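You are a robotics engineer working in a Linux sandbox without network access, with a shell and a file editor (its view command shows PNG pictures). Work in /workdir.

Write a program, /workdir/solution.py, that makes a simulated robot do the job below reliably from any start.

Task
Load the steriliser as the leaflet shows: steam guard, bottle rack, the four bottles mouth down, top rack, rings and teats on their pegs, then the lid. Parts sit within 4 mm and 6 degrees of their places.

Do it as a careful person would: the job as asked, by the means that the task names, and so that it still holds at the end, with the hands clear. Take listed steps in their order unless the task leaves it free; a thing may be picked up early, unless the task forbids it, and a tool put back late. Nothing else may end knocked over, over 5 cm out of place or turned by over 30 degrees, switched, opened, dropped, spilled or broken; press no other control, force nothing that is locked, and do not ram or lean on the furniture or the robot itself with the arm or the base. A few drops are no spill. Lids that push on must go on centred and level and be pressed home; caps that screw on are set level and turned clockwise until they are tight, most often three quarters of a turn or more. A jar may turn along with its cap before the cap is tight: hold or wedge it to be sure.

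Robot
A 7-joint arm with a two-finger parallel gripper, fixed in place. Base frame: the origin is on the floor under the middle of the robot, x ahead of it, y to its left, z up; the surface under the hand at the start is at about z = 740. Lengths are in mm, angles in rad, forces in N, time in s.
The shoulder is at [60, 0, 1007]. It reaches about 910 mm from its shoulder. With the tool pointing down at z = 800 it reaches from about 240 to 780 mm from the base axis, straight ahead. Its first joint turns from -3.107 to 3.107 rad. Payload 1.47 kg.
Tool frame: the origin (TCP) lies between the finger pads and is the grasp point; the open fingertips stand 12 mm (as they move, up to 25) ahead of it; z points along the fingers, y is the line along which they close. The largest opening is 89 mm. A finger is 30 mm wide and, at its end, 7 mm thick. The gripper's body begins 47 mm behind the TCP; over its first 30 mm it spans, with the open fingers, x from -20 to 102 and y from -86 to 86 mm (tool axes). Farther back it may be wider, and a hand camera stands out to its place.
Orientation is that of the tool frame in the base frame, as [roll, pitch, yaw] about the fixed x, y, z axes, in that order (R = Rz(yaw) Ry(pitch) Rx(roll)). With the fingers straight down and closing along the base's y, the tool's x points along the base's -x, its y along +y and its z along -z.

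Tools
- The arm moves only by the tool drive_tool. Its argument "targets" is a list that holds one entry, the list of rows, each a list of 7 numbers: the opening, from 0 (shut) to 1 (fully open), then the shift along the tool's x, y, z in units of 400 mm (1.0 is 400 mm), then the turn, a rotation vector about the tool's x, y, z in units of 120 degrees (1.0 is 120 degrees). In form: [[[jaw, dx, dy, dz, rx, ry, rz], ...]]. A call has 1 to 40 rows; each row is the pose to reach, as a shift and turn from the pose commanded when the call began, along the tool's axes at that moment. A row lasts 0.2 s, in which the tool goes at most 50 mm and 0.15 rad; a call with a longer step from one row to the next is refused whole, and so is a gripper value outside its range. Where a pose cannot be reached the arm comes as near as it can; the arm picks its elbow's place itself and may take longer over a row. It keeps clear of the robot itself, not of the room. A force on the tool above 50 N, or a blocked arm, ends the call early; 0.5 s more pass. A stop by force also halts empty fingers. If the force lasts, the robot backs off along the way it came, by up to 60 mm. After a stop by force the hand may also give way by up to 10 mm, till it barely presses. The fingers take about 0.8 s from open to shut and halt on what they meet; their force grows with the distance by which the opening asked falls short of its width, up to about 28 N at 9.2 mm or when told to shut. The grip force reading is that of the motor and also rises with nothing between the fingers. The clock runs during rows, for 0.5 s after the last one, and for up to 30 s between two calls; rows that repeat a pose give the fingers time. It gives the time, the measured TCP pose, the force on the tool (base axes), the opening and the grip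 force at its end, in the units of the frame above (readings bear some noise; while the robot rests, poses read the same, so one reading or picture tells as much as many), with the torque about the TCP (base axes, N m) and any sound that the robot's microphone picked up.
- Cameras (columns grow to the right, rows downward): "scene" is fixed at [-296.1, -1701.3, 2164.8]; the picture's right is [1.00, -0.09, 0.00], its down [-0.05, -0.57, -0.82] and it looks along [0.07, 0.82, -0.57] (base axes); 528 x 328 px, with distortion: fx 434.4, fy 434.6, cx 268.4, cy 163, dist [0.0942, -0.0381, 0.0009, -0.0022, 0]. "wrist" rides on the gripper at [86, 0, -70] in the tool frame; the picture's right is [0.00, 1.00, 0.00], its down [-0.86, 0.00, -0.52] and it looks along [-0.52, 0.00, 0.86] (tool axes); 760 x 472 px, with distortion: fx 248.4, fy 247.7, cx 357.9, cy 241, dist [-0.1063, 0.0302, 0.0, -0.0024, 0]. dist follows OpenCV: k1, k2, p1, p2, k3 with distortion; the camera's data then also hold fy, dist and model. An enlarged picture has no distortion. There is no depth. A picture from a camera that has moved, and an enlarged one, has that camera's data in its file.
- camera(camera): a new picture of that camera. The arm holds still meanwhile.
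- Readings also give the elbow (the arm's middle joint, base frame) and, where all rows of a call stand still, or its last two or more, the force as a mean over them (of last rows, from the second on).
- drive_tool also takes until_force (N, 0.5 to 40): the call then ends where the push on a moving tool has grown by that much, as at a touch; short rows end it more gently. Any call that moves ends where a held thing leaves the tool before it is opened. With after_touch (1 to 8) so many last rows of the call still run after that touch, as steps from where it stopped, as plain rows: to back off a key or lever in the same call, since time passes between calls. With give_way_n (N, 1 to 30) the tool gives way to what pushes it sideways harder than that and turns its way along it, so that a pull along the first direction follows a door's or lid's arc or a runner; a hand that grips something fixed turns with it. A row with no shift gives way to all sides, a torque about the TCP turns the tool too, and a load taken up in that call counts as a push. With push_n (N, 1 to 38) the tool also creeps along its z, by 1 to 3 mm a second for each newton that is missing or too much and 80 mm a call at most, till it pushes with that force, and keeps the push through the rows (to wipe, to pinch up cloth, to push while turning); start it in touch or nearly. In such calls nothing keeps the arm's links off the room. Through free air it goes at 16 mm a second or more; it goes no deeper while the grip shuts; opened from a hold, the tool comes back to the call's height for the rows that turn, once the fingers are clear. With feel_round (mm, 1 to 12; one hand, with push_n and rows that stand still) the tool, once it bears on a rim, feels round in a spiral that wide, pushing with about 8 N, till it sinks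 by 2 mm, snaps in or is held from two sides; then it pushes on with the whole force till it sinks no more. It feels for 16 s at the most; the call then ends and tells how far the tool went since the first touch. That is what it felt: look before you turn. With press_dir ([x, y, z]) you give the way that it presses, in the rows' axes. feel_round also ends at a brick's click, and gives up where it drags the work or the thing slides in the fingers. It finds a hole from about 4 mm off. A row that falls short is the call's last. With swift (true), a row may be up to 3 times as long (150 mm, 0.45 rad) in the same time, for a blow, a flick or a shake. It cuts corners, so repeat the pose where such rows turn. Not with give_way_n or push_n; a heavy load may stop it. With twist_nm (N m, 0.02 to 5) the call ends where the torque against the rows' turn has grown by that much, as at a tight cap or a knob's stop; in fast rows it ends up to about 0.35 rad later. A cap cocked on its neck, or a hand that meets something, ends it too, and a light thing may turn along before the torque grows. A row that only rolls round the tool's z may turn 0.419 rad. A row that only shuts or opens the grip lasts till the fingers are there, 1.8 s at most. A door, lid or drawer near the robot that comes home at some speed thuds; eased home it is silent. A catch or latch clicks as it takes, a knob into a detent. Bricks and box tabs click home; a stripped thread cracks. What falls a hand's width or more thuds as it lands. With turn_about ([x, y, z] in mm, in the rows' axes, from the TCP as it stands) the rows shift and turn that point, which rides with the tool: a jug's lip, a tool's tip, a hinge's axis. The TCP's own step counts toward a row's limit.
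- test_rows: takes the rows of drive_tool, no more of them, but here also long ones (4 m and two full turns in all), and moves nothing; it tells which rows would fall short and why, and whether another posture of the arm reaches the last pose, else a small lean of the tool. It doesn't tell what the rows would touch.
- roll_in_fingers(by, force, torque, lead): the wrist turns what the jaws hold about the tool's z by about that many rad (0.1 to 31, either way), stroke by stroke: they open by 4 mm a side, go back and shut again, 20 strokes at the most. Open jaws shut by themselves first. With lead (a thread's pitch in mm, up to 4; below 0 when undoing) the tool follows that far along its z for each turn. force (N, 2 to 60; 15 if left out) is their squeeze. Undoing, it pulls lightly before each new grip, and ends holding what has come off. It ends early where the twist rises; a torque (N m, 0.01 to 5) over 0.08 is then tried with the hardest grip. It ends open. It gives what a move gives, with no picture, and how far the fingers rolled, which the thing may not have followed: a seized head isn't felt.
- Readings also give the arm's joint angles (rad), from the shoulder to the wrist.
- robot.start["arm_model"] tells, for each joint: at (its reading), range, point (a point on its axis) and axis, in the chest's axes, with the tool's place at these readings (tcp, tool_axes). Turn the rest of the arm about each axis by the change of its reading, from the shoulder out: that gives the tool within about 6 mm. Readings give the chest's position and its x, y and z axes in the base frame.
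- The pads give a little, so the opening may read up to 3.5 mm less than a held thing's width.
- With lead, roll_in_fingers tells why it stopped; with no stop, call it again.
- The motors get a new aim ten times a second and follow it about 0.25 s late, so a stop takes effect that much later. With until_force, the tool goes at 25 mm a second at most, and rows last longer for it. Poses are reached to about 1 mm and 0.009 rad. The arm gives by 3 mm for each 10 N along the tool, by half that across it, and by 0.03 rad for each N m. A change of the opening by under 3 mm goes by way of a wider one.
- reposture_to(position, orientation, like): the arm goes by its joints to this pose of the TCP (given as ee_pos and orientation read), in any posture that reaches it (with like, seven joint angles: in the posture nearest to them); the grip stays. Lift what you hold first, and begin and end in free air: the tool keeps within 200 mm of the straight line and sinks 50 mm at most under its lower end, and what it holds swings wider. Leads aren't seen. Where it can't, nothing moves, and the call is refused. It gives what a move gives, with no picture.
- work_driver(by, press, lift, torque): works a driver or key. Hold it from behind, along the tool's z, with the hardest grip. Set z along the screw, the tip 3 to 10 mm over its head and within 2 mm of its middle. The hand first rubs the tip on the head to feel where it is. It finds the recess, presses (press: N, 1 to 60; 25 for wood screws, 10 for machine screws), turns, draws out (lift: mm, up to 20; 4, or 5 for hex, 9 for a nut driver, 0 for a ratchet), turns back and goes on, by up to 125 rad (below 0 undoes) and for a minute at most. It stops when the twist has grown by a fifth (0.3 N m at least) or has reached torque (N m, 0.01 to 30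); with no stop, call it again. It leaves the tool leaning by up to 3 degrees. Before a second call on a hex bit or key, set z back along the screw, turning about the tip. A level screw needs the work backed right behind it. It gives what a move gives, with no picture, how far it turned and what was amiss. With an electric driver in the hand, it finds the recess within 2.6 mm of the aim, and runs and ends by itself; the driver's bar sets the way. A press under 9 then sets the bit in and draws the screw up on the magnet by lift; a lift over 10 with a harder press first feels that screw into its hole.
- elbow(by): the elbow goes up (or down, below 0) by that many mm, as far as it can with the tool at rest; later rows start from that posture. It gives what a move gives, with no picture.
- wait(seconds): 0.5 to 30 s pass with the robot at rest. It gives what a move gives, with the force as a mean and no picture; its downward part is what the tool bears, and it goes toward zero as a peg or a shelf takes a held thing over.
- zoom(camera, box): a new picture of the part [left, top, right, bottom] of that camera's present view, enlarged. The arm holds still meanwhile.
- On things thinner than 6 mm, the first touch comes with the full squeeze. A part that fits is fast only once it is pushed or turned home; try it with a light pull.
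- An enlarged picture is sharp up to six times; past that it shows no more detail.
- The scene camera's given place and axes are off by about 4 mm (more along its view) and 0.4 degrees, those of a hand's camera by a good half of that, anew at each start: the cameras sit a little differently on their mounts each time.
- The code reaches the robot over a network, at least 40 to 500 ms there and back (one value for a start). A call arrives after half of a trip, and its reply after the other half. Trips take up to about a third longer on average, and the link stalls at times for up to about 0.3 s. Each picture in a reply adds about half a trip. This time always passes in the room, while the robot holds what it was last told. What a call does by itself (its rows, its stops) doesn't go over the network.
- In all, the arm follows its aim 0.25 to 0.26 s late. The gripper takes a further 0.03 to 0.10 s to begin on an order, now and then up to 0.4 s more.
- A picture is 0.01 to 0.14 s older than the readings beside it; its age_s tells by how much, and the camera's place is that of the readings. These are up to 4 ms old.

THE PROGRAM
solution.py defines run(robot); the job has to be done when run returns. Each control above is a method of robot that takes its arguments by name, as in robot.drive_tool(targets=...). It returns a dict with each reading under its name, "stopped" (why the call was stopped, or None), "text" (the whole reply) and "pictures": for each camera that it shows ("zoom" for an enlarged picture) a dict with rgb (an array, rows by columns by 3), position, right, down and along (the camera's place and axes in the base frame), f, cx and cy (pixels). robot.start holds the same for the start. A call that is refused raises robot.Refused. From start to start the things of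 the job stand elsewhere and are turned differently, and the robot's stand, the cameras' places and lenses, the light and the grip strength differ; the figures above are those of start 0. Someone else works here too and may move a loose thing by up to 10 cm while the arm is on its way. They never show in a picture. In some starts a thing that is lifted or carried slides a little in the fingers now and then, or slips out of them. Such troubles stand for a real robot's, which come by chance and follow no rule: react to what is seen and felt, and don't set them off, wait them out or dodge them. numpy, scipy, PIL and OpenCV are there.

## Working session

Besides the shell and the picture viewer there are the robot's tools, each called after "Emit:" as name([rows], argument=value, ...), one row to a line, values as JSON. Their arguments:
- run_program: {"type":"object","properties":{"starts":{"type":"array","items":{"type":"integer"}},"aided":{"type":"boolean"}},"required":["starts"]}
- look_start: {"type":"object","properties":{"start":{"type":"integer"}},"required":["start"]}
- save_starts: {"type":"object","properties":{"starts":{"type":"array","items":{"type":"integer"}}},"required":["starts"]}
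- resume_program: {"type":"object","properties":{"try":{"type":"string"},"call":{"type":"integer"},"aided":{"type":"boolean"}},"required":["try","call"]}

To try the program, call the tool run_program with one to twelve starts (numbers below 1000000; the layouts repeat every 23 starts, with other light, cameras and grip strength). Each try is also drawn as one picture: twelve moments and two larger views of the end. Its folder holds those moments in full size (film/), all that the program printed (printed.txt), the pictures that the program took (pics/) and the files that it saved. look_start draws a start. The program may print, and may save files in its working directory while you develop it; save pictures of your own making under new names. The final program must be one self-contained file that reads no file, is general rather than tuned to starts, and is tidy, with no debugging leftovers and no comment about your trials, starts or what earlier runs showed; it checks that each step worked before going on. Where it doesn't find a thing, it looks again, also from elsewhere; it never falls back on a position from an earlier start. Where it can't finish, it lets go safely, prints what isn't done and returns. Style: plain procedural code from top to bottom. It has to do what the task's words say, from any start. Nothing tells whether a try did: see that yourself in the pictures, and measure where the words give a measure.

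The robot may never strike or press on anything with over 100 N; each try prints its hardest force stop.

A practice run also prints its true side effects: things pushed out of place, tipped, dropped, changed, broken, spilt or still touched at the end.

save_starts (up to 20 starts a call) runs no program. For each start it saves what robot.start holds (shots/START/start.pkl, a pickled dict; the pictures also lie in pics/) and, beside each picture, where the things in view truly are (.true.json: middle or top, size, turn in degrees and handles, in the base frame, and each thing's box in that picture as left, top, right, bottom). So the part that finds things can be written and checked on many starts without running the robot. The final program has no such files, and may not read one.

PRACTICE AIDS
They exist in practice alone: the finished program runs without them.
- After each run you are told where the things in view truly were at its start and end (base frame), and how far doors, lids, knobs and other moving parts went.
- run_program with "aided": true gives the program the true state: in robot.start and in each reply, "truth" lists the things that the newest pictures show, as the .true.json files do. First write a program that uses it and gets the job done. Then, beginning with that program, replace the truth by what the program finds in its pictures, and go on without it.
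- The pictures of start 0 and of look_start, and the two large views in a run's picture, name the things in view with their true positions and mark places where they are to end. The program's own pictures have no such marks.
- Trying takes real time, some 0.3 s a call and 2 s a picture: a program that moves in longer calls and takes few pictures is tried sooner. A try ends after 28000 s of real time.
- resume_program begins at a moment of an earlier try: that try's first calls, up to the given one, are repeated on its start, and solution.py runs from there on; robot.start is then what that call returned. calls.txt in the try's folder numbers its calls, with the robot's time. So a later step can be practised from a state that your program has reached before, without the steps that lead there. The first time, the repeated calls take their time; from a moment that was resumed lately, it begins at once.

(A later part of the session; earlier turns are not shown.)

```bash
cd /workdir; ls; cat build.sh; wc -l src/*.py; cat src/a_geo.py src/b_move.py
```

```text
build.sh
dev
pics
runs
shots
solution.py
solution_021.py
src
src_bak_019
start0
view
#!/bin/bash
# build.sh [dev]
cd /workdir; cat src/[a-h]_*.py > solution.py
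[ "$1" = dev ] && cat src/t_dev.py >> solution.py
python -c "import ast;ast.parse(open('solution.py').read())"; wc -l solution.py
  195 src/a_geo.py
  329 src/b_move.py
  213 src/c_see.py
   71 src/d_find.py
  205 src/e_survey.py
  294 src/f_work.py
  100 src/t_aided.py
   58 src/t_dev.py
   25 src/t_survey.py
 1490 total
"""Load the bottle steriliser: guard, bottle rack, bottles, top rack, rings, teats, lid.

Lengths are in mm and angles in degrees. A pose is a 4 x 4 matrix in the base frame. The frame
of a part lies in the middle of its foot, with z up as the part is loaded. `job` is the dict that
holds the robot, its last reading, the camera's calibration and what is known of each thing.
"""
import cv2
import numpy as np
from numpy.linalg import inv, norm
from scipy.spatial.transform import Rotation

# ---------------------------------------------------------------- poses and shapes


def shift(x=0.0, y=0.0, z=0.0):
    pose = np.eye(4)
    pose[:3, 3] = x, y, z
    return pose


def turn(x=0.0, y=0.0, z=0.0):
    """The pose that turns by a rotation vector."""
    pose = np.eye(4)
    pose[:3, :3] = cv2.Rodrigues(np.radians([x, y, z]))[0]
    return pose


def turn_of(pose):
    return Rotation.from_matrix(pose[:3, :3]).as_rotvec(degrees=True)


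def carry(pose, points):
    return np.asarray(points) @ pose[:3, :3].T + pose[:3, 3]


def yaw_of(pose):
    return np.degrees(np.arctan2(pose[1, 0], pose[0, 0]))


def tilt_of(pose):
    return np.degrees(np.arccos(np.clip(pose[2, 2], -1, 1)))


def wrap(angle, period=360.0):
    return (angle + period / 2) % period - period / 2


def distance(a, b):
    return norm(a[:3, 3] - b[:3, 3])


def gap(a, b):
    """The level distance between two poses."""
    return norm(a[:2, 3] - b[:2, 3])


def circle(radius, z, x=0.0, y=0.0):
    angles = np.linspace(0, 2 * np.pi, 48, endpoint=False)
    return np.c_[x + radius * np.cos(angles), y + radius * np.sin(angles), np.full(48, z)]


def oblong(half_x, half_y, corner, z):
    arc = circle(corner, z, half_x - corner, half_y - corner)[:13:2]
    return np.vstack([arc, arc[::-1] * [-1, 1, 1], arc * [-1, -1, 1], arc[::-1] * [1, -1, 1]])


def lathe(*profile, x=0.0, y=0.0):
    """A round body, given as pairs of radius and height."""
    return np.vstack([circle(radius, z, x, y) for radius, z in profile])


def block(half, corner, *heights):
    """A square with rounded corners, at each of these heights."""
    return np.vstack([oblong(half, half, corner, z) for z in heights])


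def fourfold(piece):
    return [carry(turn(z=angle), piece) for angle in (0, 90, 180, 270)]


def corners(low, high):
    return np.stack(np.meshgrid(*zip(low, high)), -1).reshape(-1, 3).astype(float)


def tray(half_x, half_y):
    floor = corners((-half_x, -half_y, 0), (half_x, half_y, 4))
    rims = [corners((half_x - 5, -half_y, 0), (half_x, half_y, 12)),
            corners((-half_x, half_y - 5, 0), (half_x, half_y, 12))]
    return [floor, *rims, *(rim * [-1, -1, 1] for rim in rims)]


# Each kind of thing as a list of convex pieces.
DRAINING_PEGS = (-118.5, -39.5, 39.5, 118.5)
SHAPE = {
    'base': [block(90, 18, 0, 50.5)],
    'guard': [lathe((29.9, 0.9), (30.3, 4.3)), lathe((7, 4.3), (7, 19))],
    'rack': [block(74.9, 16, 0, 4.4), lathe((10.4, 5), (10.4, 122)), block(6, 0.1, 122, 143.5),
             *fourfold(lathe((13.5, 5), (4.6, 64), x=42, y=42))],
    'bottle': [lathe((17.5, 0), (19, 5), (19, 12), (17.5, 17)),
               lathe((17.5, 17), (25.5, 34), (24, 65)),
               lathe((24, 65), (25.3, 100), (24.7, 109.5), (23, 112))],
    'top rack': [block(74.9, 16, 0, 3.8), block(11, 0.1, 4, 34),
                 *fourfold(lathe((11.5, 4), (11.5, 23), (6, 31), x=47, y=47)),
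                 *fourfold(lathe((8, 4), (8, 7.5), (5, 11), x=55))],
    'ring': [lathe((24.3, 0.4), (24, 12.6)), lathe((20.8, 12.6), (20.8, 18.7), (18.6, 21))],
    'teat': [lathe((14.9, 0), (14.5, 7), (12.4, 12), (5.7, 18.5)),
             lathe((5, 18.5), (6.3, 30.4), (4.4, 34.7), (2, 36))],
    'lid': [np.vstack([block(86.3, 15, 0, 171), block(84, 15, 177)]),
            lathe((20, 177), (20, 180), (13, 200)), lathe((15.9, 204.7), (14, 208.5))],
    'rack tray': [np.vstack([oblong(174.6, 184.6, 13, z) for z in (0, 10)])],
    'draining tray': [np.vstack([oblong(160, 130, 14, z) for z in (0, 10)]),
                      *(lathe((14, 4), (3.5, 64), x=x, y=80) for x in DRAINING_PEGS)],
    'leaflet': [np.array([[x, y, z] for x in (-211, 211) for y, z in ((0, 0), (146, 265))])],
}
HEIGHT = {kind: np.vstack(pieces)[:, 2].max() for kind, pieces in SHAPE.items()}
TRAYS = ('rack tray', 'draining tray')
SQUARE = ('base', 'rack', 'top rack', 'lid')

# The same for keeping clear of things: with the base's ribs, hollow trays and the leaflet's prop.
BULK = {
    **SHAPE,
    'base': [*SHAPE['base'], *fourfold(corners((76, -55, 50), (82, 55, 59)))],
    'rack tray': tray(174.6, 184.6),
    'draining tray': tray(160, 130) + [circle(radius, z, x, 80) for x in DRAINING_PEGS
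                                       for radius, z in ((14, 20), (11, 35), (8.5, 50), (6, 64))],
    'leaflet': [corners((-211, 0.55 * z - 12, 0), (211, 230, z)) for z in range(20, 290, 20)],
}

# Where each kind goes: the thing that bears it, its seats in that thing's frame, and how far
# above its seat it first meets something.
SEATS = {
    'guard': ('base', [shift(z=28)], 22),
    'rack': ('base', [shift(z=50)], 9),
    'bottle': ('rack', [turn(z=a) @ shift(42, 42, 5) for a in (0, 90, 180, 270)], 60),
    'top rack': ('rack', [shift(z=122)], 24),
    'ring': ('top rack', [turn(z=a) @ shift(47, 47, 4) for a in (0, 180, 90, 270)], 27),
    'teat': ('top rack', [turn(z=a) @ shift(55, 0, 4) for a in (0, 180, 90, 270)], 7),
    'lid': ('base', [shift(z=50)], 162),
}

# The ways to grip each kind, the surest first: its width there, the lowest height of the pads,
# the opening with which the fingers come, how far the hand may lean, and what the grip costs.
# A grip that costs LAST_RESORT is too shallow for more than lifting a part out of a tight spot.
LAST_RESORT = 100
GRIPS = {
    'guard': [(14, 6.5, 44, 20, 0)],
    'rack': [(12, 123.5, 44, 40, 0)],
    'bottle': [(50, 86, 80, 40, 0), (50, 86, 63, 40, 4)],
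    'top rack': [(22, 9, 52, 40, 0)],
    'ring': [(48.4, 2.5, 72, 40, 0), (48.4, 2.5, 60, 40, 4), (41.8, 14, 60, 10, LAST_RESORT)],
    'teat': [(12.4, 21, 44, 40, 0), (12.4, 21, 26, 40, 4)],
    'lid': [(32, 187, 66, 40, 0)],
}

TABLE = 740.0
TRAY_FLOOR = TABLE + 4
WIDEST = 88.8
FINGERS_DOWN = turn(x=180)
CAMERA = np.array([[0, -0.856, -0.517, 86], [1, 0, 0, 0], [0, -0.517, 0.856, -70.5], [0, 0, 0, 1]])


def lead(opening):
    """How far the fingertips stand ahead of the TCP."""
    return np.sqrt(55 ** 2 - (opening / 2 - 9) ** 2) - 30


def attitude(heading, lean):
    """The hand with its camera toward `heading` and its fingers leaning that way from plumb."""
    return turn(z=heading) @ turn(y=-lean) @ FINGERS_DOWN


def aimed(point, heading, lean, back):
    """The pose of the hand from which its camera looks straight at a point from `back` away."""
    return shift(*point) @ attitude(heading, lean) @ shift(*-CAMERA[:3, 3] - back * CAMERA[:3, 2])


def box_points(low, high, spacing):
    """Points on the faces of a box."""
    axes = [np.linspace(a, b, int(abs(b - a) / spacing) + 2) for a, b in zip(low, high)]
    grid = np.stack(np.meshgrid(*axes), -1).reshape(-1, 3)
    return grid[((grid == low) | (grid == high)).any(1)]


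def hand_points(opening):
    """Points on the skin of the fingers and, with some room to spare, of the gripper's body."""
    inner, tip = opening / 2, lead(opening)
    finger = np.vstack([box_points((-14.5, inner, tip - 10), (14.5, inner + 7, tip), 5),
                        box_points((-14.5, inner, tip - 34), (14.5, inner + 12, tip - 10), 6),
                        box_points((-17, inner, -47), (17, inner + 34, tip - 34), 8)])
    return np.vstack([finger, finger * [1, -1, 1],
                      box_points((-24, -inner - 44, -77), (24, inner + 44, -43), 9),
                      box_points((24, -55, -110), (106, 55, -41), 9),
                      box_points((-42, -70, -190), (42, 70, -74), 12)])


# ---------------------------------------------------------------- the arm


def arm_chain(job, angles):
    """The tool's pose, and a point on each joint's axis with that axis, at these joint angles."""
    model, pose, points, axes = job['arm'], job['chest'], [], []
    for point, axis, change in zip(model['point'], model['axis'], angles - np.array(model['at'])):
        points.append(carry(pose, point))
        axes.append(pose[:3, :3] @ axis)
        step = turn(*np.degrees(change) * np.array(axis))
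        step[:3, 3] = point - step[:3, :3] @ point
        pose = pose @ step
    tool = shift(*model['tcp'])
    tool[:3, :3] = np.array(model['tool_axes']).T
    return pose @ tool, np.array(points), np.array(axes)


def bearing(job, pose):
    """The direction in which a pose lies from the shoulder, and how far out."""
    x, y = pose[:2, 3] - job['shoulder'][:2]
    return np.degrees(np.arctan2(y, x)), np.hypot(x, y)


def solve_arm(job, pose):
    """Joint angles for a pose, with the elbow up and not stretched; None where there are none."""
    direction = bearing(job, pose)[0]
    angles = np.radians([direction, 23, 0, 80, 0, 70, wrap(direction - yaw_of(pose))])
    low, high = np.array(job['arm']['range']).T + [[0.1], [-0.1]]
    low[3], free = 0.72, [0, 1, 3, 4, 5, 6]
    for _ in range(25):
        tool, points, axes = arm_chain(job, angles)
        miss = np.r_[pose[:3, 3] - tool[:3, 3], 300 * np.radians(turn_of(pose @ inv(tool)))]
        if np.abs(miss).max() < 1:
            return angles
        slope = np.vstack([np.cross(axes, tool[:3, 3] - points).T, 300 * axes.T])[:, free]
        step = np.linalg.solve(slope.T @ slope + 100 * np.eye(6), slope.T @ miss)
        angles[free] += step * min(1, 0.4 / np.abs(step).max())
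        angles = np.clip(angles, low, high)
    return None


def in_reach(job, pose):
    return solve_arm(job, pose) is not None


def tool_pose(job):
    pose = shift(*job['reading']['ee_pos'])
    pose[:3, :3] = Rotation.from_euler('xyz', job['reading']['orientation']).as_matrix()
    return pose


def blend(a, b, share):
    pose = a @ turn(*share * turn_of(inv(a) @ b))
    pose[:3, 3] = a[:3, 3] + share * (b[:3, 3] - a[:3, 3])
    return pose


def follow(job, poses, step=40.0, **options):
    """Drive through the poses by `step` mm a row; gives why it stopped early, or None."""
    poses = [tool_pose(job), *poses]
    lengths = [max(distance(a, b) / step, norm(turn_of(inv(a) @ b)) / 7, 1e-6)
               for a, b in zip(poses, poses[1:])]
    marks = np.r_[0, np.cumsum(lengths)]
    shares = np.interp(np.linspace(0, marks[-1], int(marks[-1]) + 2)[1:], marks, range(len(poses)))
    stops = []
    for share in shares:
        index = min(int(share), len(poses) - 2)
        stops.append(blend(poses[index], poses[index + 1], share - index))
    for first in range(0, len(stops), 40):
        back = inv(tool_pose(job))
        rows = [[job['jaw'] / WIDEST, *(back @ stop)[:3, 3] / 400, *turn_of(back @ stop) / 120]
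                for stop in stops[first:first + 40]]
        job['reading'] = job['robot'].drive_tool(targets=[np.array(rows).tolist()], **options)
        if job['reading']['stopped']:
            return job['reading']['stopped']
    if distance(tool_pose(job), poses[-1]) > 3:
        rest(job)
    return 'fell short' if distance(tool_pose(job), poses[-1]) > 8 else None


def set_jaw(job, opening):
    job['jaw'] = float(np.clip(opening, 0, WIDEST))
    job['reading'] = job['robot'].drive_tool(targets=[[[job['jaw'] / WIDEST] + [0.0] * 6]])


def rest(job):
    job['reading'] = job['robot'].wait(seconds=0.5)


def settle(job, goal, point=(0, 0, 0), within=0.5):
    """Work the joints' play out until this point of the tool is over its place at `goal`."""
    for _ in range(5):
        miss = carry(goal, point) - carry(tool_pose(job), point)
        if norm(miss * [1, 1, 0.5]) < within:
            return
        if follow(job, [shift(*miss) @ tool_pose(job)]):
            return


# ---------------------------------------------------------------- room to move

CELL = 2.0
CORNER = np.array([-200.0, -800.0])
CELLS = (900, 650)


def one(job, kind):
    """The first known thing of a kind, or None."""
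    return next((thing for thing in job['things'] if thing['kind'] == kind), None)


def cells_of(points):
    """The map's column and row under each point."""
    cells = np.round((np.asarray(points)[..., :2] - CORNER) / CELL).astype(np.int32)
    return np.clip(cells, 0, [CELLS[1] - 1, CELLS[0] - 1])


def disc(radius):
    span = np.arange(-int(radius / CELL), int(radius / CELL) + 1) * CELL
    return (np.hypot(span, span[:, None]) <= radius).astype(np.uint8)


def relief(job, leave_out=()):
    """The height of the counter and of all that stands on it, as a map."""
    heights = np.full(CELLS, TABLE, np.float32)
    standing = [thing for thing in job['things']
                if not any(thing is other for other in (job['held'], *leave_out))]
    pieces = [carry(thing['pose'], piece) for thing in standing for piece in BULK[thing['kind']]]
    for piece in sorted(pieces, key=lambda piece: piece[:, 2].max()):
        cv2.fillConvexPoly(heights, cv2.convexHull(cells_of(piece)), piece[:, 2].max())
    return heights


def sunk(heights, points):
    """How deep the deepest point lies under the map; below zero where all are above it."""
    cells = cells_of(points)
    return (heights[cells[:, 1], cells[:, 0]] - points[:, 2]).max()


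def arm_is_free(job, heights, pose):
    """Whether the pose is in reach with the forearm and wrist well above the map."""
    angles = solve_arm(job, pose)
    if angles is None:
        return False
    joints = arm_chain(job, angles)[1]
    spine = np.vstack([np.linspace(joints[3], joints[5], 14),
                       np.linspace(joints[5], carry(pose, (0, 0, -260)), 4),
                       np.linspace(carry(pose, (0, 0, -260)), carry(pose, (0, 0, -180)), 4)])
    skin = np.vstack([circle(60, -25)[::4], circle(35, -60)[::6], [[0, 0, -65]]])
    return sunk(heights, (spine[:, None] + skin).reshape(-1, 3)) < 0


def load_points(kind):
    """Points on a part that stand for it while it is carried."""
    points = np.vstack(SHAPE[kind])
    foot = box_points(points.min(0), points.max(0) * [1, 1, 0], 12)
    if kind not in SQUARE:
        foot = foot[np.hypot(foot[:, 0], foot[:, 1]) < points[:, 0].max()]
    return np.vstack([points[::2], foot])


def arch(job, heights, points, start, goal, inward):
    """Poses that take these points of the tool up, round the shoulder over the map, and down."""
    ends = []
    for pose in (start, goal):
        direction, out = bearing(job, pose)
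        angles = Rotation.from_matrix((turn(z=-direction) @ pose @ FINGERS_DOWN)[:3, :3])
        ends.append([direction, out, pose[2, 3], *angles.as_euler('ZYX', degrees=True)])
    count = int(max((gap(start, goal) + 2 * inward) / 15, abs(ends[1][3] - ends[0][3]) / 6)) + 2
    poses = []
    for index, (direction, out, z, *angles) in enumerate(np.linspace(*ends, count)):
        pose = shift(out - inward * np.sin(np.pi * index / (count - 1)), 0, z)
        pose[:3, :3] = Rotation.from_euler('ZYX', angles, degrees=True).as_matrix()
        poses.append(shift(*job['shoulder'][:2]) @ turn(z=direction) @ pose @ FINGERS_DOWN)
    needed = [pose[2, 3] + max(0, sunk(heights, carry(pose, points)) + 22) for pose in poses]
    levels = np.minimum(np.maximum.accumulate(needed), np.maximum.accumulate(needed[::-1])[::-1])
    levels = np.max([levels, np.r_[levels[1:], 0], np.r_[0, levels[:-1]]], axis=0)
    return [shift(z=z - pose[2, 3]) @ pose for z, pose in zip(levels, poses)] + [goal]


def route(job, heights, points, start, goal):
    """The plainest arch that the arm can follow, and the number of its poses out of reach."""
    best, fewest = None, np.inf
    for inward in (0, 70, 140):
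        poses = arch(job, heights, points, start, goal, inward)
        too_far = sum(not in_reach(job, pose) for pose in poses[::2])
        if too_far < fewest:
            best, fewest = poses, too_far
        if fewest == 0:
            break
    return best, fewest


def moving_points(job):
    """Points on the hand and on what it holds."""
    if not job['held']:
        return hand_points(job['jaw'])
    load = carry(job['grip'], load_points(job['held']['kind']))
    return np.vstack([hand_points(job['way']['width']), load])


def station(job, direction, out, z, lean):
    """The pose of the hand this far out from the shoulder, with its camera outward."""
    return shift(*job['shoulder'][:2]) @ turn(z=direction) @ shift(out, 0, z) @ attitude(0, lean)


def straighten_arm(job):
    """High over the counter, go back to the posture that `solve_arm` reckons with."""
    pose = tool_pose(job)
    follow(job, [shift(z=max(0, 1130 - pose[2, 3])) @ pose])
    pose = station(job, bearing(job, pose)[0], 400, 1150, 25)
    job['reading'] = job['robot'].reposture_to(
        position=pose[:3, 3].tolist(), like=solve_arm(job, pose).tolist(),
        orientation=Rotation.from_matrix(pose[:3, :3]).as_euler('xyz').tolist())


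def keep_posture(job):
    if abs(job['reading']['joint angles'][2]) > 0.5:
        straighten_arm(job)


def raised(job, pose):
    """A pose, lifted as far as the hand and its load need to stay clear of everything."""
    depth = sunk(cv2.dilate(relief(job), disc(20)), carry(pose, moving_points(job)))
    return shift(z=max(0, depth + 22)) @ pose


def rise_to_open(job, pose):
    """How far the hand has to rise from a pose until its fingers have room to open fully."""
    return max(0, sunk(cv2.dilate(relief(job), disc(10)), carry(pose, hand_points(WIDEST))))


def withdraw(job, height=0.0):
    """Lift the empty hand by at least this height, to where it can open in its next move."""
    height = max(height, rise_to_open(job, tool_pose(job)))
    if height > 0:
        follow(job, [shift(z=height) @ tool_pose(job)], 10)
    job['jaw'] = WIDEST


def free_place(job, near):
    """An open place on a tray, as close to a pose as there is one."""
    floor = (abs(relief(job) - TRAY_FLOOR) < 1).astype(np.uint8)
    room = CELL * cv2.distanceTransform(floor, cv2.DIST_L2, 5)
    spots = np.argwhere(room >= min(55, room.max()))[:, ::-1] * CELL + CORNER
    spot = spots[np.argmin(norm(spots - near[:2, 3], axis=1))]
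    return shift(*spot, TRAY_FLOOR) @ turn(z=yaw_of(near))


def travel(job, goal):
    """Go to a pose over whatever is in the way; gives why it stopped early, or None."""
    heights = cv2.dilate(relief(job), disc(20))
    poses = route(job, heights, moving_points(job), tool_pose(job), goal)[0]
    return follow(job, poses, 30.0 if job['held'] else 45.0)


# ---------------------------------------------------------------- choosing a grip

MARGINS = (20, 13, 9, 6, 4, 2)


def ways_to_hold(kind):
    """The grips on an upright part, cheapest first; `hold` is the tool's pose in its frame."""
    ways = []
    for width, lowest, opening, steepest, price in GRIPS[kind]:
        for lean in (lean for lean in (0, 10, -10, 20, -17, 30, 40) if abs(lean) <= steepest):
            back = np.clip(lean / 3, -8, 8)
            height = lowest + (14.5 - abs(back)) * abs(np.sin(np.radians(lean)))
            for aside in (0, 6, -6) if lean == 0 and kind in ('bottle', 'ring', 'teat') else (0,):
                hold = shift(z=height) @ attitude(0, lean) @ shift(back + aside, 0, -lead(width))
                cost = price + (lean / (22 if lean > 0 else 10)) ** 2 + abs(aside) / 2
                ways += [{'cost': cost + (heading > 0), 'hold': turn(z=heading) @ hold,
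                          'width': width, 'lowest': lowest, 'opening': opening}
                         for heading in ((0, 30, 60) if kind == 'lid' else (0,))]
    return sorted(ways, key=lambda way: way['cost'])


def best_stance(job, maps, kind, place, hold, openings, rise):
    """The cheapest tool pose that holds a part at `place`, turned in any way that looks the same.

    The hand needs room there at these openings, and the arm has to reach `rise` higher.
    """
    points, choices = np.vstack([hand_points(opening) for opening in openings]), []
    for angle in range(0, 360, 90 if kind in SQUARE else 6):
        pose = place @ turn(z=angle) @ hold
        twist, skin = abs(wrap(yaw_of(pose) - bearing(job, pose)[0])), carry(pose, points)
        room = next((margin for margin in MARGINS if sunk(maps[margin], skin) < 0), 0)
        if room and twist < 150:
            choices.append(((twist / 70) ** 2 + 30 / room, pose))
    for cost, pose in sorted(choices, key=lambda choice: choice[0])[:25]:
        if arm_is_free(job, maps[MARGINS[1]], pose) and in_reach(job, shift(z=rise) @ pose):
            return cost, pose
    return np.inf, None


def maps_round(job, thing, place):
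    """The maps for holding a part at a place; the fingers follow the guard into the base's well."""
    inside = thing['kind'] == 'guard' and gap(place, one(job, 'base')['pose']) < 15
    heights = relief(job, [thing, one(job, 'base')] if inside else [thing])
    return {margin: cv2.dilate(heights, disc(margin)) for margin in MARGINS}


def seat_stance(job, maps, kind, seat, hold, width):
    """The best stance at a seat, with room to let go and to come from above."""
    return best_stance(job, maps, kind, seat, hold, (width, width + 10), SEATS[kind][2] + 30)


def plan_pick(job, thing, seat):
    """A grip, with the tool's `pose`, from which the part can be carried to its seat, or None."""
    kind, best, least = thing['kind'], None, np.inf
    here, there = maps_round(job, thing, thing['pose']), maps_round(job, thing, seat)
    for way in ways_to_hold(kind):
        if way['cost'] + 60 / MARGINS[0] > least:
            break
        hold, width = way['hold'], way['width']
        openings = width, way['opening']
        taking, start = best_stance(job, here, kind, thing['pose'], hold, openings, 80)
        if start is None:
            continue
        setting, goal = seat_stance(job, there, kind, seat, hold, width)
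        cost = way['cost'] + taking + setting
        if cost < least:
            points = np.vstack([hand_points(width), carry(inv(hold), load_points(kind))])
            cost += 20 * (route(job, here[MARGINS[0]], points, start, goal)[1] > 0)
        if cost < least:
            best, least = dict(way, pose=start), cost
    return best
```

```bash
cd /workdir; cat src/f_work.py src/t_dev.py
```

```text
# ---------------------------------------------------------------- handling the parts


def look_at(job, thing, spread, reach):
    """Measure a thing in an enlarged picture; gives its pose and how well it shows there."""
    picture = screened(job, take_picture(job, skin(thing)), thing)
    return fit(job, [picture], thing['kind'], thing['pose'], spread, reach)[:2]


def still_there(job, thing, reach):
    """Look at a standing thing again and note exactly where it is; False if it is gone."""
    spin = reach / 2 if thing['kind'] in SQUARE else 0
    pose, quality = look_at(job, thing, (reach, reach, 1, 0, 0, spin), reach)
    if quality > 0.45:
        move_thing(job, thing, pose)
    return quality > 0.45


def holding(job):
    """Whether something keeps the shut fingers apart."""
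    return job['reading']['opening'] > 3


def measure_held(job):
    """See how the part sits in the fingers, where it may have slid; False if it is not there."""
    thing, kind = job['held'], job['held']['kind']
    thing['pose'] = tool_pose(job) @ job['grip']
    picture, best = take_picture(job, skin(thing)), 0.4
    spread = (4, 4, 4, 5, 5, 3) if kind in SQUARE else (4, 1, 4, 1, 6, 0)
    expected = picture['tool'] @ job['grip']
    for slide in (0, 5, 10, 15):
        pose, quality, _ = fit(job, [picture], kind, shift(z=-slide) @ expected, spread, 6,
                               pivot=job['way']['lowest'] + 8)
        if quality > best:
            job['grip'], best = inv(picture['tool']) @ pose, quality + 0.04
        if best > 0.95:
            break
    return holding(job)


def let_go(job):
    """Open the fingers a little and draw them up clear of the part."""
    thing, way = job['held'], job['way']
    thing['pose'], job['held'] = tool_pose(job) @ job['grip'], None
    set_jaw(job, max(way['width'], job['reading']['opening']) + 9)
    withdraw(job, HEIGHT[thing['kind']] - way['lowest'] + 15)


def reach_round(job, thing, way):
    """Bring the open fingers down round a standing part, looking at it again at each stage."""
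    hold = inv(thing['pose']) @ way['pose']
    over = shift(z=HEIGHT[thing['kind']] - way['lowest'] + 8)
    hover = shift(z=40) @ over @ way['pose']
    job['jaw'] = way['opening'] if rise_to_open(job, hover) else WIDEST
    if travel(job, hover) or not still_there(job, thing, 10):
        return False
    job['jaw'] = way['opening']
    if follow(job, [over @ thing['pose'] @ hold], 20) or not still_there(job, thing, 6):
        return False
    settle(job, over @ thing['pose'] @ hold)
    if follow(job, [thing['pose'] @ hold], 4, until_force=4) or not still_there(job, thing, 4):
        return False
    settle(job, thing['pose'] @ hold)
    return True


def take(job, thing, way):
    """Grip a standing part in this way and lift it; False if that fails."""
    if not reach_round(job, thing, way):
        withdraw(job, HEIGHT[thing['kind']] - way['lowest'] + 15)
        return False
    set_jaw(job, 0)
    rest(job)
    job.update(held=thing, way=way, origin=thing['pose'],
               grip=inv(tool_pose(job)) @ thing['pose'])
    job['grip'][1, 3] = 0
    if abs(job['reading']['opening'] - way['width']) > 4:
        let_go(job)
        return False
    depth = sunk(relief(job), carry(thing['pose'], load_points(thing['kind'])))
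    lifted = shift(z=max(25, depth + 12)) @ tool_pose(job)
    if not follow(job, [lifted], 10) and measure_held(job):
        return True
    stand_at(job, job['origin'])
    return False


def stance_at(job, place):
    """The best tool pose that sets the held part at a place, or None."""
    kind, maps = job['held']['kind'], maps_round(job, job['held'], place)
    return seat_stance(job, maps, kind, place, inv(job['grip']), job['way']['width'])[1]


def height_over(job, place):
    """How far the held part is above a place."""
    return (tool_pose(job) @ job['grip'])[2, 3] - place[2, 3]


def lower(job, place, beyond=3.0):
    """Let the held part down by feel until it bears, to `beyond` under this place at most."""
    goal = place @ inv(job['grip'])
    touch = height_over(job, place) > 16 and follow(job, [shift(z=8) @ goal], 4, until_force=4)
    if not touch:
        follow(job, [shift(z=-beyond) @ goal], 1.5, until_force=4)
    return height_over(job, place)


def feel_in(job):
    """Let the held part feel its way off a rim and down."""
    down = -tool_pose(job)[2, :3]
    job['reading'] = job['robot'].drive_tool(targets=[[[0.0] * 7] * 2], push_n=8, feel_round=3,
                                             press_dir=down.tolist())
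    rest(job)


def find_stack(job, kind):
    """Look at the part of the steriliser that guides this kind; False if it is not in its place."""
    base = one(job, 'base')
    guide = one(job, 'top rack') if SEATS[kind][0] == 'top rack' else base
    pose, quality = look_at(job, guide, (8, 8, 0.3, 0, 0, 4), 8)
    if quality < 0.4:
        return False
    if guide is not base and gap(pose, guide['pose']) > 4:
        move_thing(job, base, pose @ inv(guide['pose']) @ base['pose'])
    move_thing(job, guide, pose)
    return True


def lookout(job, kind, goal):
    """A pose near a seat from which the camera sees past the held part to the steriliser."""
    above, heading = shift(z=SEATS[kind][2] + 30) @ goal, turn(z=yaw_of(goal))
    asides = []
    if kind in SQUARE:
        asides = carry(heading, [(-40, 170, 0), (-40, -170, 0), (-110, 0, 0)])
    if SEATS[kind][0] == 'top rack':
        inward = (one(job, 'top rack')['pose'] - goal @ job['grip'])[:3, 3] * [1, 1, 0]
        asides = [inward + carry(heading, (-65, 0, 0))]
    views = [raised(job, shift(*aside) @ above) for aside in asides]
    return min((view for view in views if arm_is_free(job, relief(job), view)),
               key=lambda view: gap(view, tool_pose(job)), default=above)


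def put(job, thing, seat):
    """Carry the held part to its seat and set it in; False if it does not get there."""
    kind = thing['kind']
    bearer, entry = one(job, SEATS[kind][0]), SEATS[kind][2]
    for _ in range(3):
        place = bearer['pose'] @ seat
        goal = stance_at(job, place)
        if goal is None:
            return False
        place = inv(bearer['pose']) @ goal @ job['grip']
        if kind != 'lid' and (travel(job, lookout(job, kind, goal)) or not find_stack(job, kind)):
            return False
        place = bearer['pose'] @ place
        if travel(job, shift(z=entry + 12) @ place @ inv(job['grip'])) or not measure_held(job):
            return False
        goal = shift(z=entry + 4) @ place @ inv(job['grip'])
        follow(job, [goal], 10)
        settle(job, goal, job['grip'][:3, 3], 0.4)
        height = lower(job, place, 0 if bearer['kind'] == 'top rack' else 3)
        if 2 < height < 26 and holding(job) and kind in ('guard', *SQUARE):
            feel_in(job)
        if not holding(job):
            return False
        if height_over(job, place) < 2:
            return True
        follow(job, [shift(z=entry + 12 - height_over(job, place)) @ tool_pose(job)], 10)
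        if not measure_held(job):
            return False
    return False


def stand_at(job, place):
    """Stand the part at a place and let go of it; if it has slipped out, just open the hand."""
    if holding(job):
        goal = stance_at(job, place)
        goal = place @ inv(job['grip']) if goal is None else goal
        if not travel(job, raised(job, goal)):
            lower(job, goal @ job['grip'])
    let_go(job)


def view_over(job, thing, lean, back):
    """A pose in reach from which the camera looks at a thing's top; else the present pose."""
    top, present = carry(thing['pose'], (0, 0, HEIGHT[thing['kind']])), tool_pose(job)
    headings = [yaw_of(present), *(bearing(job, thing['pose'])[0] + np.array([0, 45, -45]))]
    views = (raised(job, aimed(top, heading, lean, back)) for heading in headings)
    return next((view for view in views if arm_is_free(job, relief(job), view)), present)


def check_seat(job, thing, seat):
    """Whether a part that was let go sits in its seat; None if it does not show near there."""
    kind, place = thing['kind'], one(job, SEATS[thing['kind']][0])['pose'] @ seat
    middle, spin = (0, 0, HEIGHT[kind] / 2), 2 if kind in SQUARE else 0
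    level = shift(*thing['pose'][:2, 3], place[2, 3]) @ turn(z=yaw_of(thing['pose']))
    thing['pose'], verdict = level, None
    for lean, back in ((31, 200), (31, 160)) if kind == 'guard' else ((10, 200), (31, 240)):
        travel(job, view_over(job, thing, lean, back))
        picture = screened(job, take_picture(job, skin(thing)), thing)
        upright, quality, _ = fit(job, [picture], kind, level, (4, 4, 0, 0, 0, spin), 6)
        tilted, better, _ = fit(job, [picture], kind, level, (4, 4, 4, 4, 4, spin), 8)
        if max(quality, better) > 0.35:
            thing['pose'] = tilted if better > quality + 0.3 else upright
            miss = inv(place) @ thing['pose']
            askew = max(tilt_of(miss), abs(wrap(yaw_of(miss), 90)) if spin else 0)
            verdict = norm(carry(miss, middle) - middle) < 3.5 and askew < 4
        if verdict:
            break
    return verdict


def choose_pick(job, things, place):
    """One of these parts and the way to take it to a place, a sure grip first; else two Nones."""
    choice = None, None
    for thing in things:
        way = plan_pick(job, thing, place)
        if way and way['cost'] < LAST_RESORT:
            return thing, way
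        if way:
            choice = thing, way
    return choice


def load(job, kind, seat):
    """Bring one part of a kind to this seat; False if the counter needs another look."""
    things = loose(job, kind)
    for _ in range(3):
        place = one(job, SEATS[kind][0])['pose'] @ seat
        thing, way = choose_pick(job, things, place)
        keep_posture(job)
        if thing is None or not take(job, thing, way):
            return False
        things = [thing]
        if way['cost'] >= LAST_RESORT:
            stand_at(job, free_place(job, job['origin']))
            continue
        if put(job, thing, seat):
            let_go(job)
        else:
            stand_at(job, job['origin'])
        seated = check_seat(job, thing, seat) if gap(thing['pose'], place) < 20 else None
        if seated:
            thing['seat'] = seat
        if seated is not False:
            return bool(seated)
    return False


def all_known(job):
    return len(job['things']) == len(FURNITURE) + sum(len(seats) for _, seats, _ in SEATS.values())


def load_all(job):
    """Find everything and load it in order, as far as that goes."""
    straighten_arm(job)
    for _ in range(3):
        take_stock(job)
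        if all_known(job) and job['calibrated']:
            break
    if not job['calibrated']:
        return
    for kind, (_, seats, _) in SEATS.items():
        for seat in seats:
            for _ in range(5):
                if load(job, kind, seat):
                    break
                take_stock(job)
            else:
                return


def run(robot):
    start = robot.start
    chest = shift(*start['chest position'])
    chest[:3, :3] = np.array(start['chest axes']).T
    job = {'robot': robot, 'reading': start, 'arm': start['arm_model'], 'chest': chest,
           'shoulder': carry(chest, start['arm_model']['point'][0]), 'jaw': WIDEST,
           'held': None, 'way': None, 'grip': None, 'origin': None, 'things': [], 'rounds': 0,
           'skew': np.eye(4), 'cast': np.ones(3), 'calibrated': False}
    job['mount'] = inv(tool_pose(job)) @ view_of(start['pictures']['wrist'])
    job['mounts'] = [job['mount']]
    try:
        load_all(job)
    except robot.Refused as refusal:
        print('The robot refused a move:', refusal)
        if job['held']:
            stand_at(job, job['origin'])
        withdraw(job)
    travel(job, station(job, bearing(job, tool_pose(job))[0], 380, 1150, 20))
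    for kind, (_, seats, _) in SEATS.items():
        loaded = sum(thing['kind'] == kind and thing['seat'] is not None for thing in job['things'])
        if loaded < len(seats):
            print(f'Not done: {kind} ({loaded} of {len(seats)} loaded)')


# ================================================================ dev logging (not in the final file)
import pickle, time, traceback
np.set_printoptions(precision=1, suppress=True, linewidth=200)
NAMES={'steriliser base':'base','steam guard':'guard','bottle rack':'rack','top rack':'top rack','steriliser lid':'lid','washed bottle':'bottle','washed ring':'ring','washed teat':'teat'}
LOG=[]; META=[]; DEV={}; TRUTH=[]
def log(*a):
    j=DEV.get('job'); LOG.append('%4.0f #%-3d p%-3d '%(j['reading']['time_s'] if j else 0,DEV.get('n',0),len(META)-1)+' '.join(str(x) for x in a))
class Spy:
    def __init__(s,robot): s.r=robot; s.start=robot.start; s.Refused=robot.Refused
    def __getattr__(s,name):
        def call(**k):
            r=getattr(s.r,name)(**k); DEV['n']=DEV.get('n',0)+1; DEV['truth']=r.get('truth')
            if r.get('stopped') and 'as much as was asked' not in r['stopped']: log('STOP',name,r['stopped'][:230])
            t=r.get('text','')
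            if name=='drive_tool': DEV['last']=t
            for w in ('thud','click','crack','heard','sound','short','left the'):
                if w in t and name!='zoom': log('TEXT',name,t[max(0,t.find(w)-100):t.find(w)+100].replace('\n',' ')); break
            return r
        return call
_make_picture=make_picture
def make_picture(job,shot,tool,opening):
    DEV['job']=job; pic=dict(shot); pic.pop('rgb')
    import inspect; tag=inspect.stack()[2].function
    META.append(dict(tag=tag,pic=pic,tool=tool,opening=opening,truth=DEV.get('truth'),grip=job['grip'] if job['held'] else None,held=job['held']['kind'] if job['held'] else None,n=DEV.get('n'),
                     things=[dict(t) for t in job['things']],skew=job['skew'],cast=job['cast'],mount=job['mount'],joints=job['reading'].get('joint angles')))
    p=_make_picture(job,shot,tool,opening); p['i']=len(META)-1; return p
def truth_near(kind,pose):
    c=carry(pose,(0,0,HEIGHT[kind]/2)); T=[t for t in DEV.get('truth') or [] if NAMES.get(t['name'])==kind]
    if not T: return ''
    t=min(T,key=lambda t:np.linalg.norm(t['centre']-c)); return 'true%s tilt %s'%(np.array(t['centre'])-c,t['tilt'])
_fit=fit
def fit(job,pictures,kind,pose,spread,reach,*a,**k):
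    r=_fit(job,pictures,kind,pose,spread,reach,*a,**k)
    import inspect; st=[f.function for f in inspect.stack()[1:4]]
    if 'find' not in st and not (st[0]=='measure_held' and r[1]<0.6 and np.linalg.norm(pose[:3,3]-(pictures[0]['tool']@job['grip'])[:3,3])>3):
        d=np.linalg.inv(pose)@r[0]; log('  fit',kind,st[1],'q%.2f'%r[1],'d',r[0][:3,3]-pose[:3,3],turn_of(d),truth_near(kind,r[0]) if len(pictures)==1 else '')
    return r
def traced(name):
    f=globals().get(name)
    if f is None: return
    def g(job,*a,**k):
        th=[x for x in a if isinstance(x,dict) and 'kind' in x]; d=(th[0]['kind']+str(th[0]['pose'][:3,3])) if th else ''
        log('>',name,d); r=f(job,*a,**k); log('<',name,r if not isinstance(r,np.ndarray) else r[:3,3],'F',job['reading'].get('wrist_force'),'op',job['reading'].get('opening')); return r
    globals()[name]=g
for _n in ('take_stock','calibrate','take','put','lower','let_go','stand_at','check_seat','set_upright','feel_in','straighten_arm'): traced(_n)
_follow=follow
def follow(job,poses,*a,**k):
    r=_follow(job,poses,*a,**k)
    if r=='fell short': log('SHORT',poses[-1][:3,3],job['reading']['text'].replace('\n',' | ')[:420],'PREV',DEV.get('last','').replace('\n',' | '))
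    return r
_run=run
def run(robot):
    try: _run(Spy(robot))
    except Exception: log(traceback.format_exc()); print(traceback.format_exc()[-600:])
    finally:
        open('log.txt','w').write('\n'.join(LOG)+'\n'); pickle.dump(META,open('meta.pkl','wb')); pickle.dump({k:v for k,v in robot.start.items()},open('start.pkl','wb'))
```

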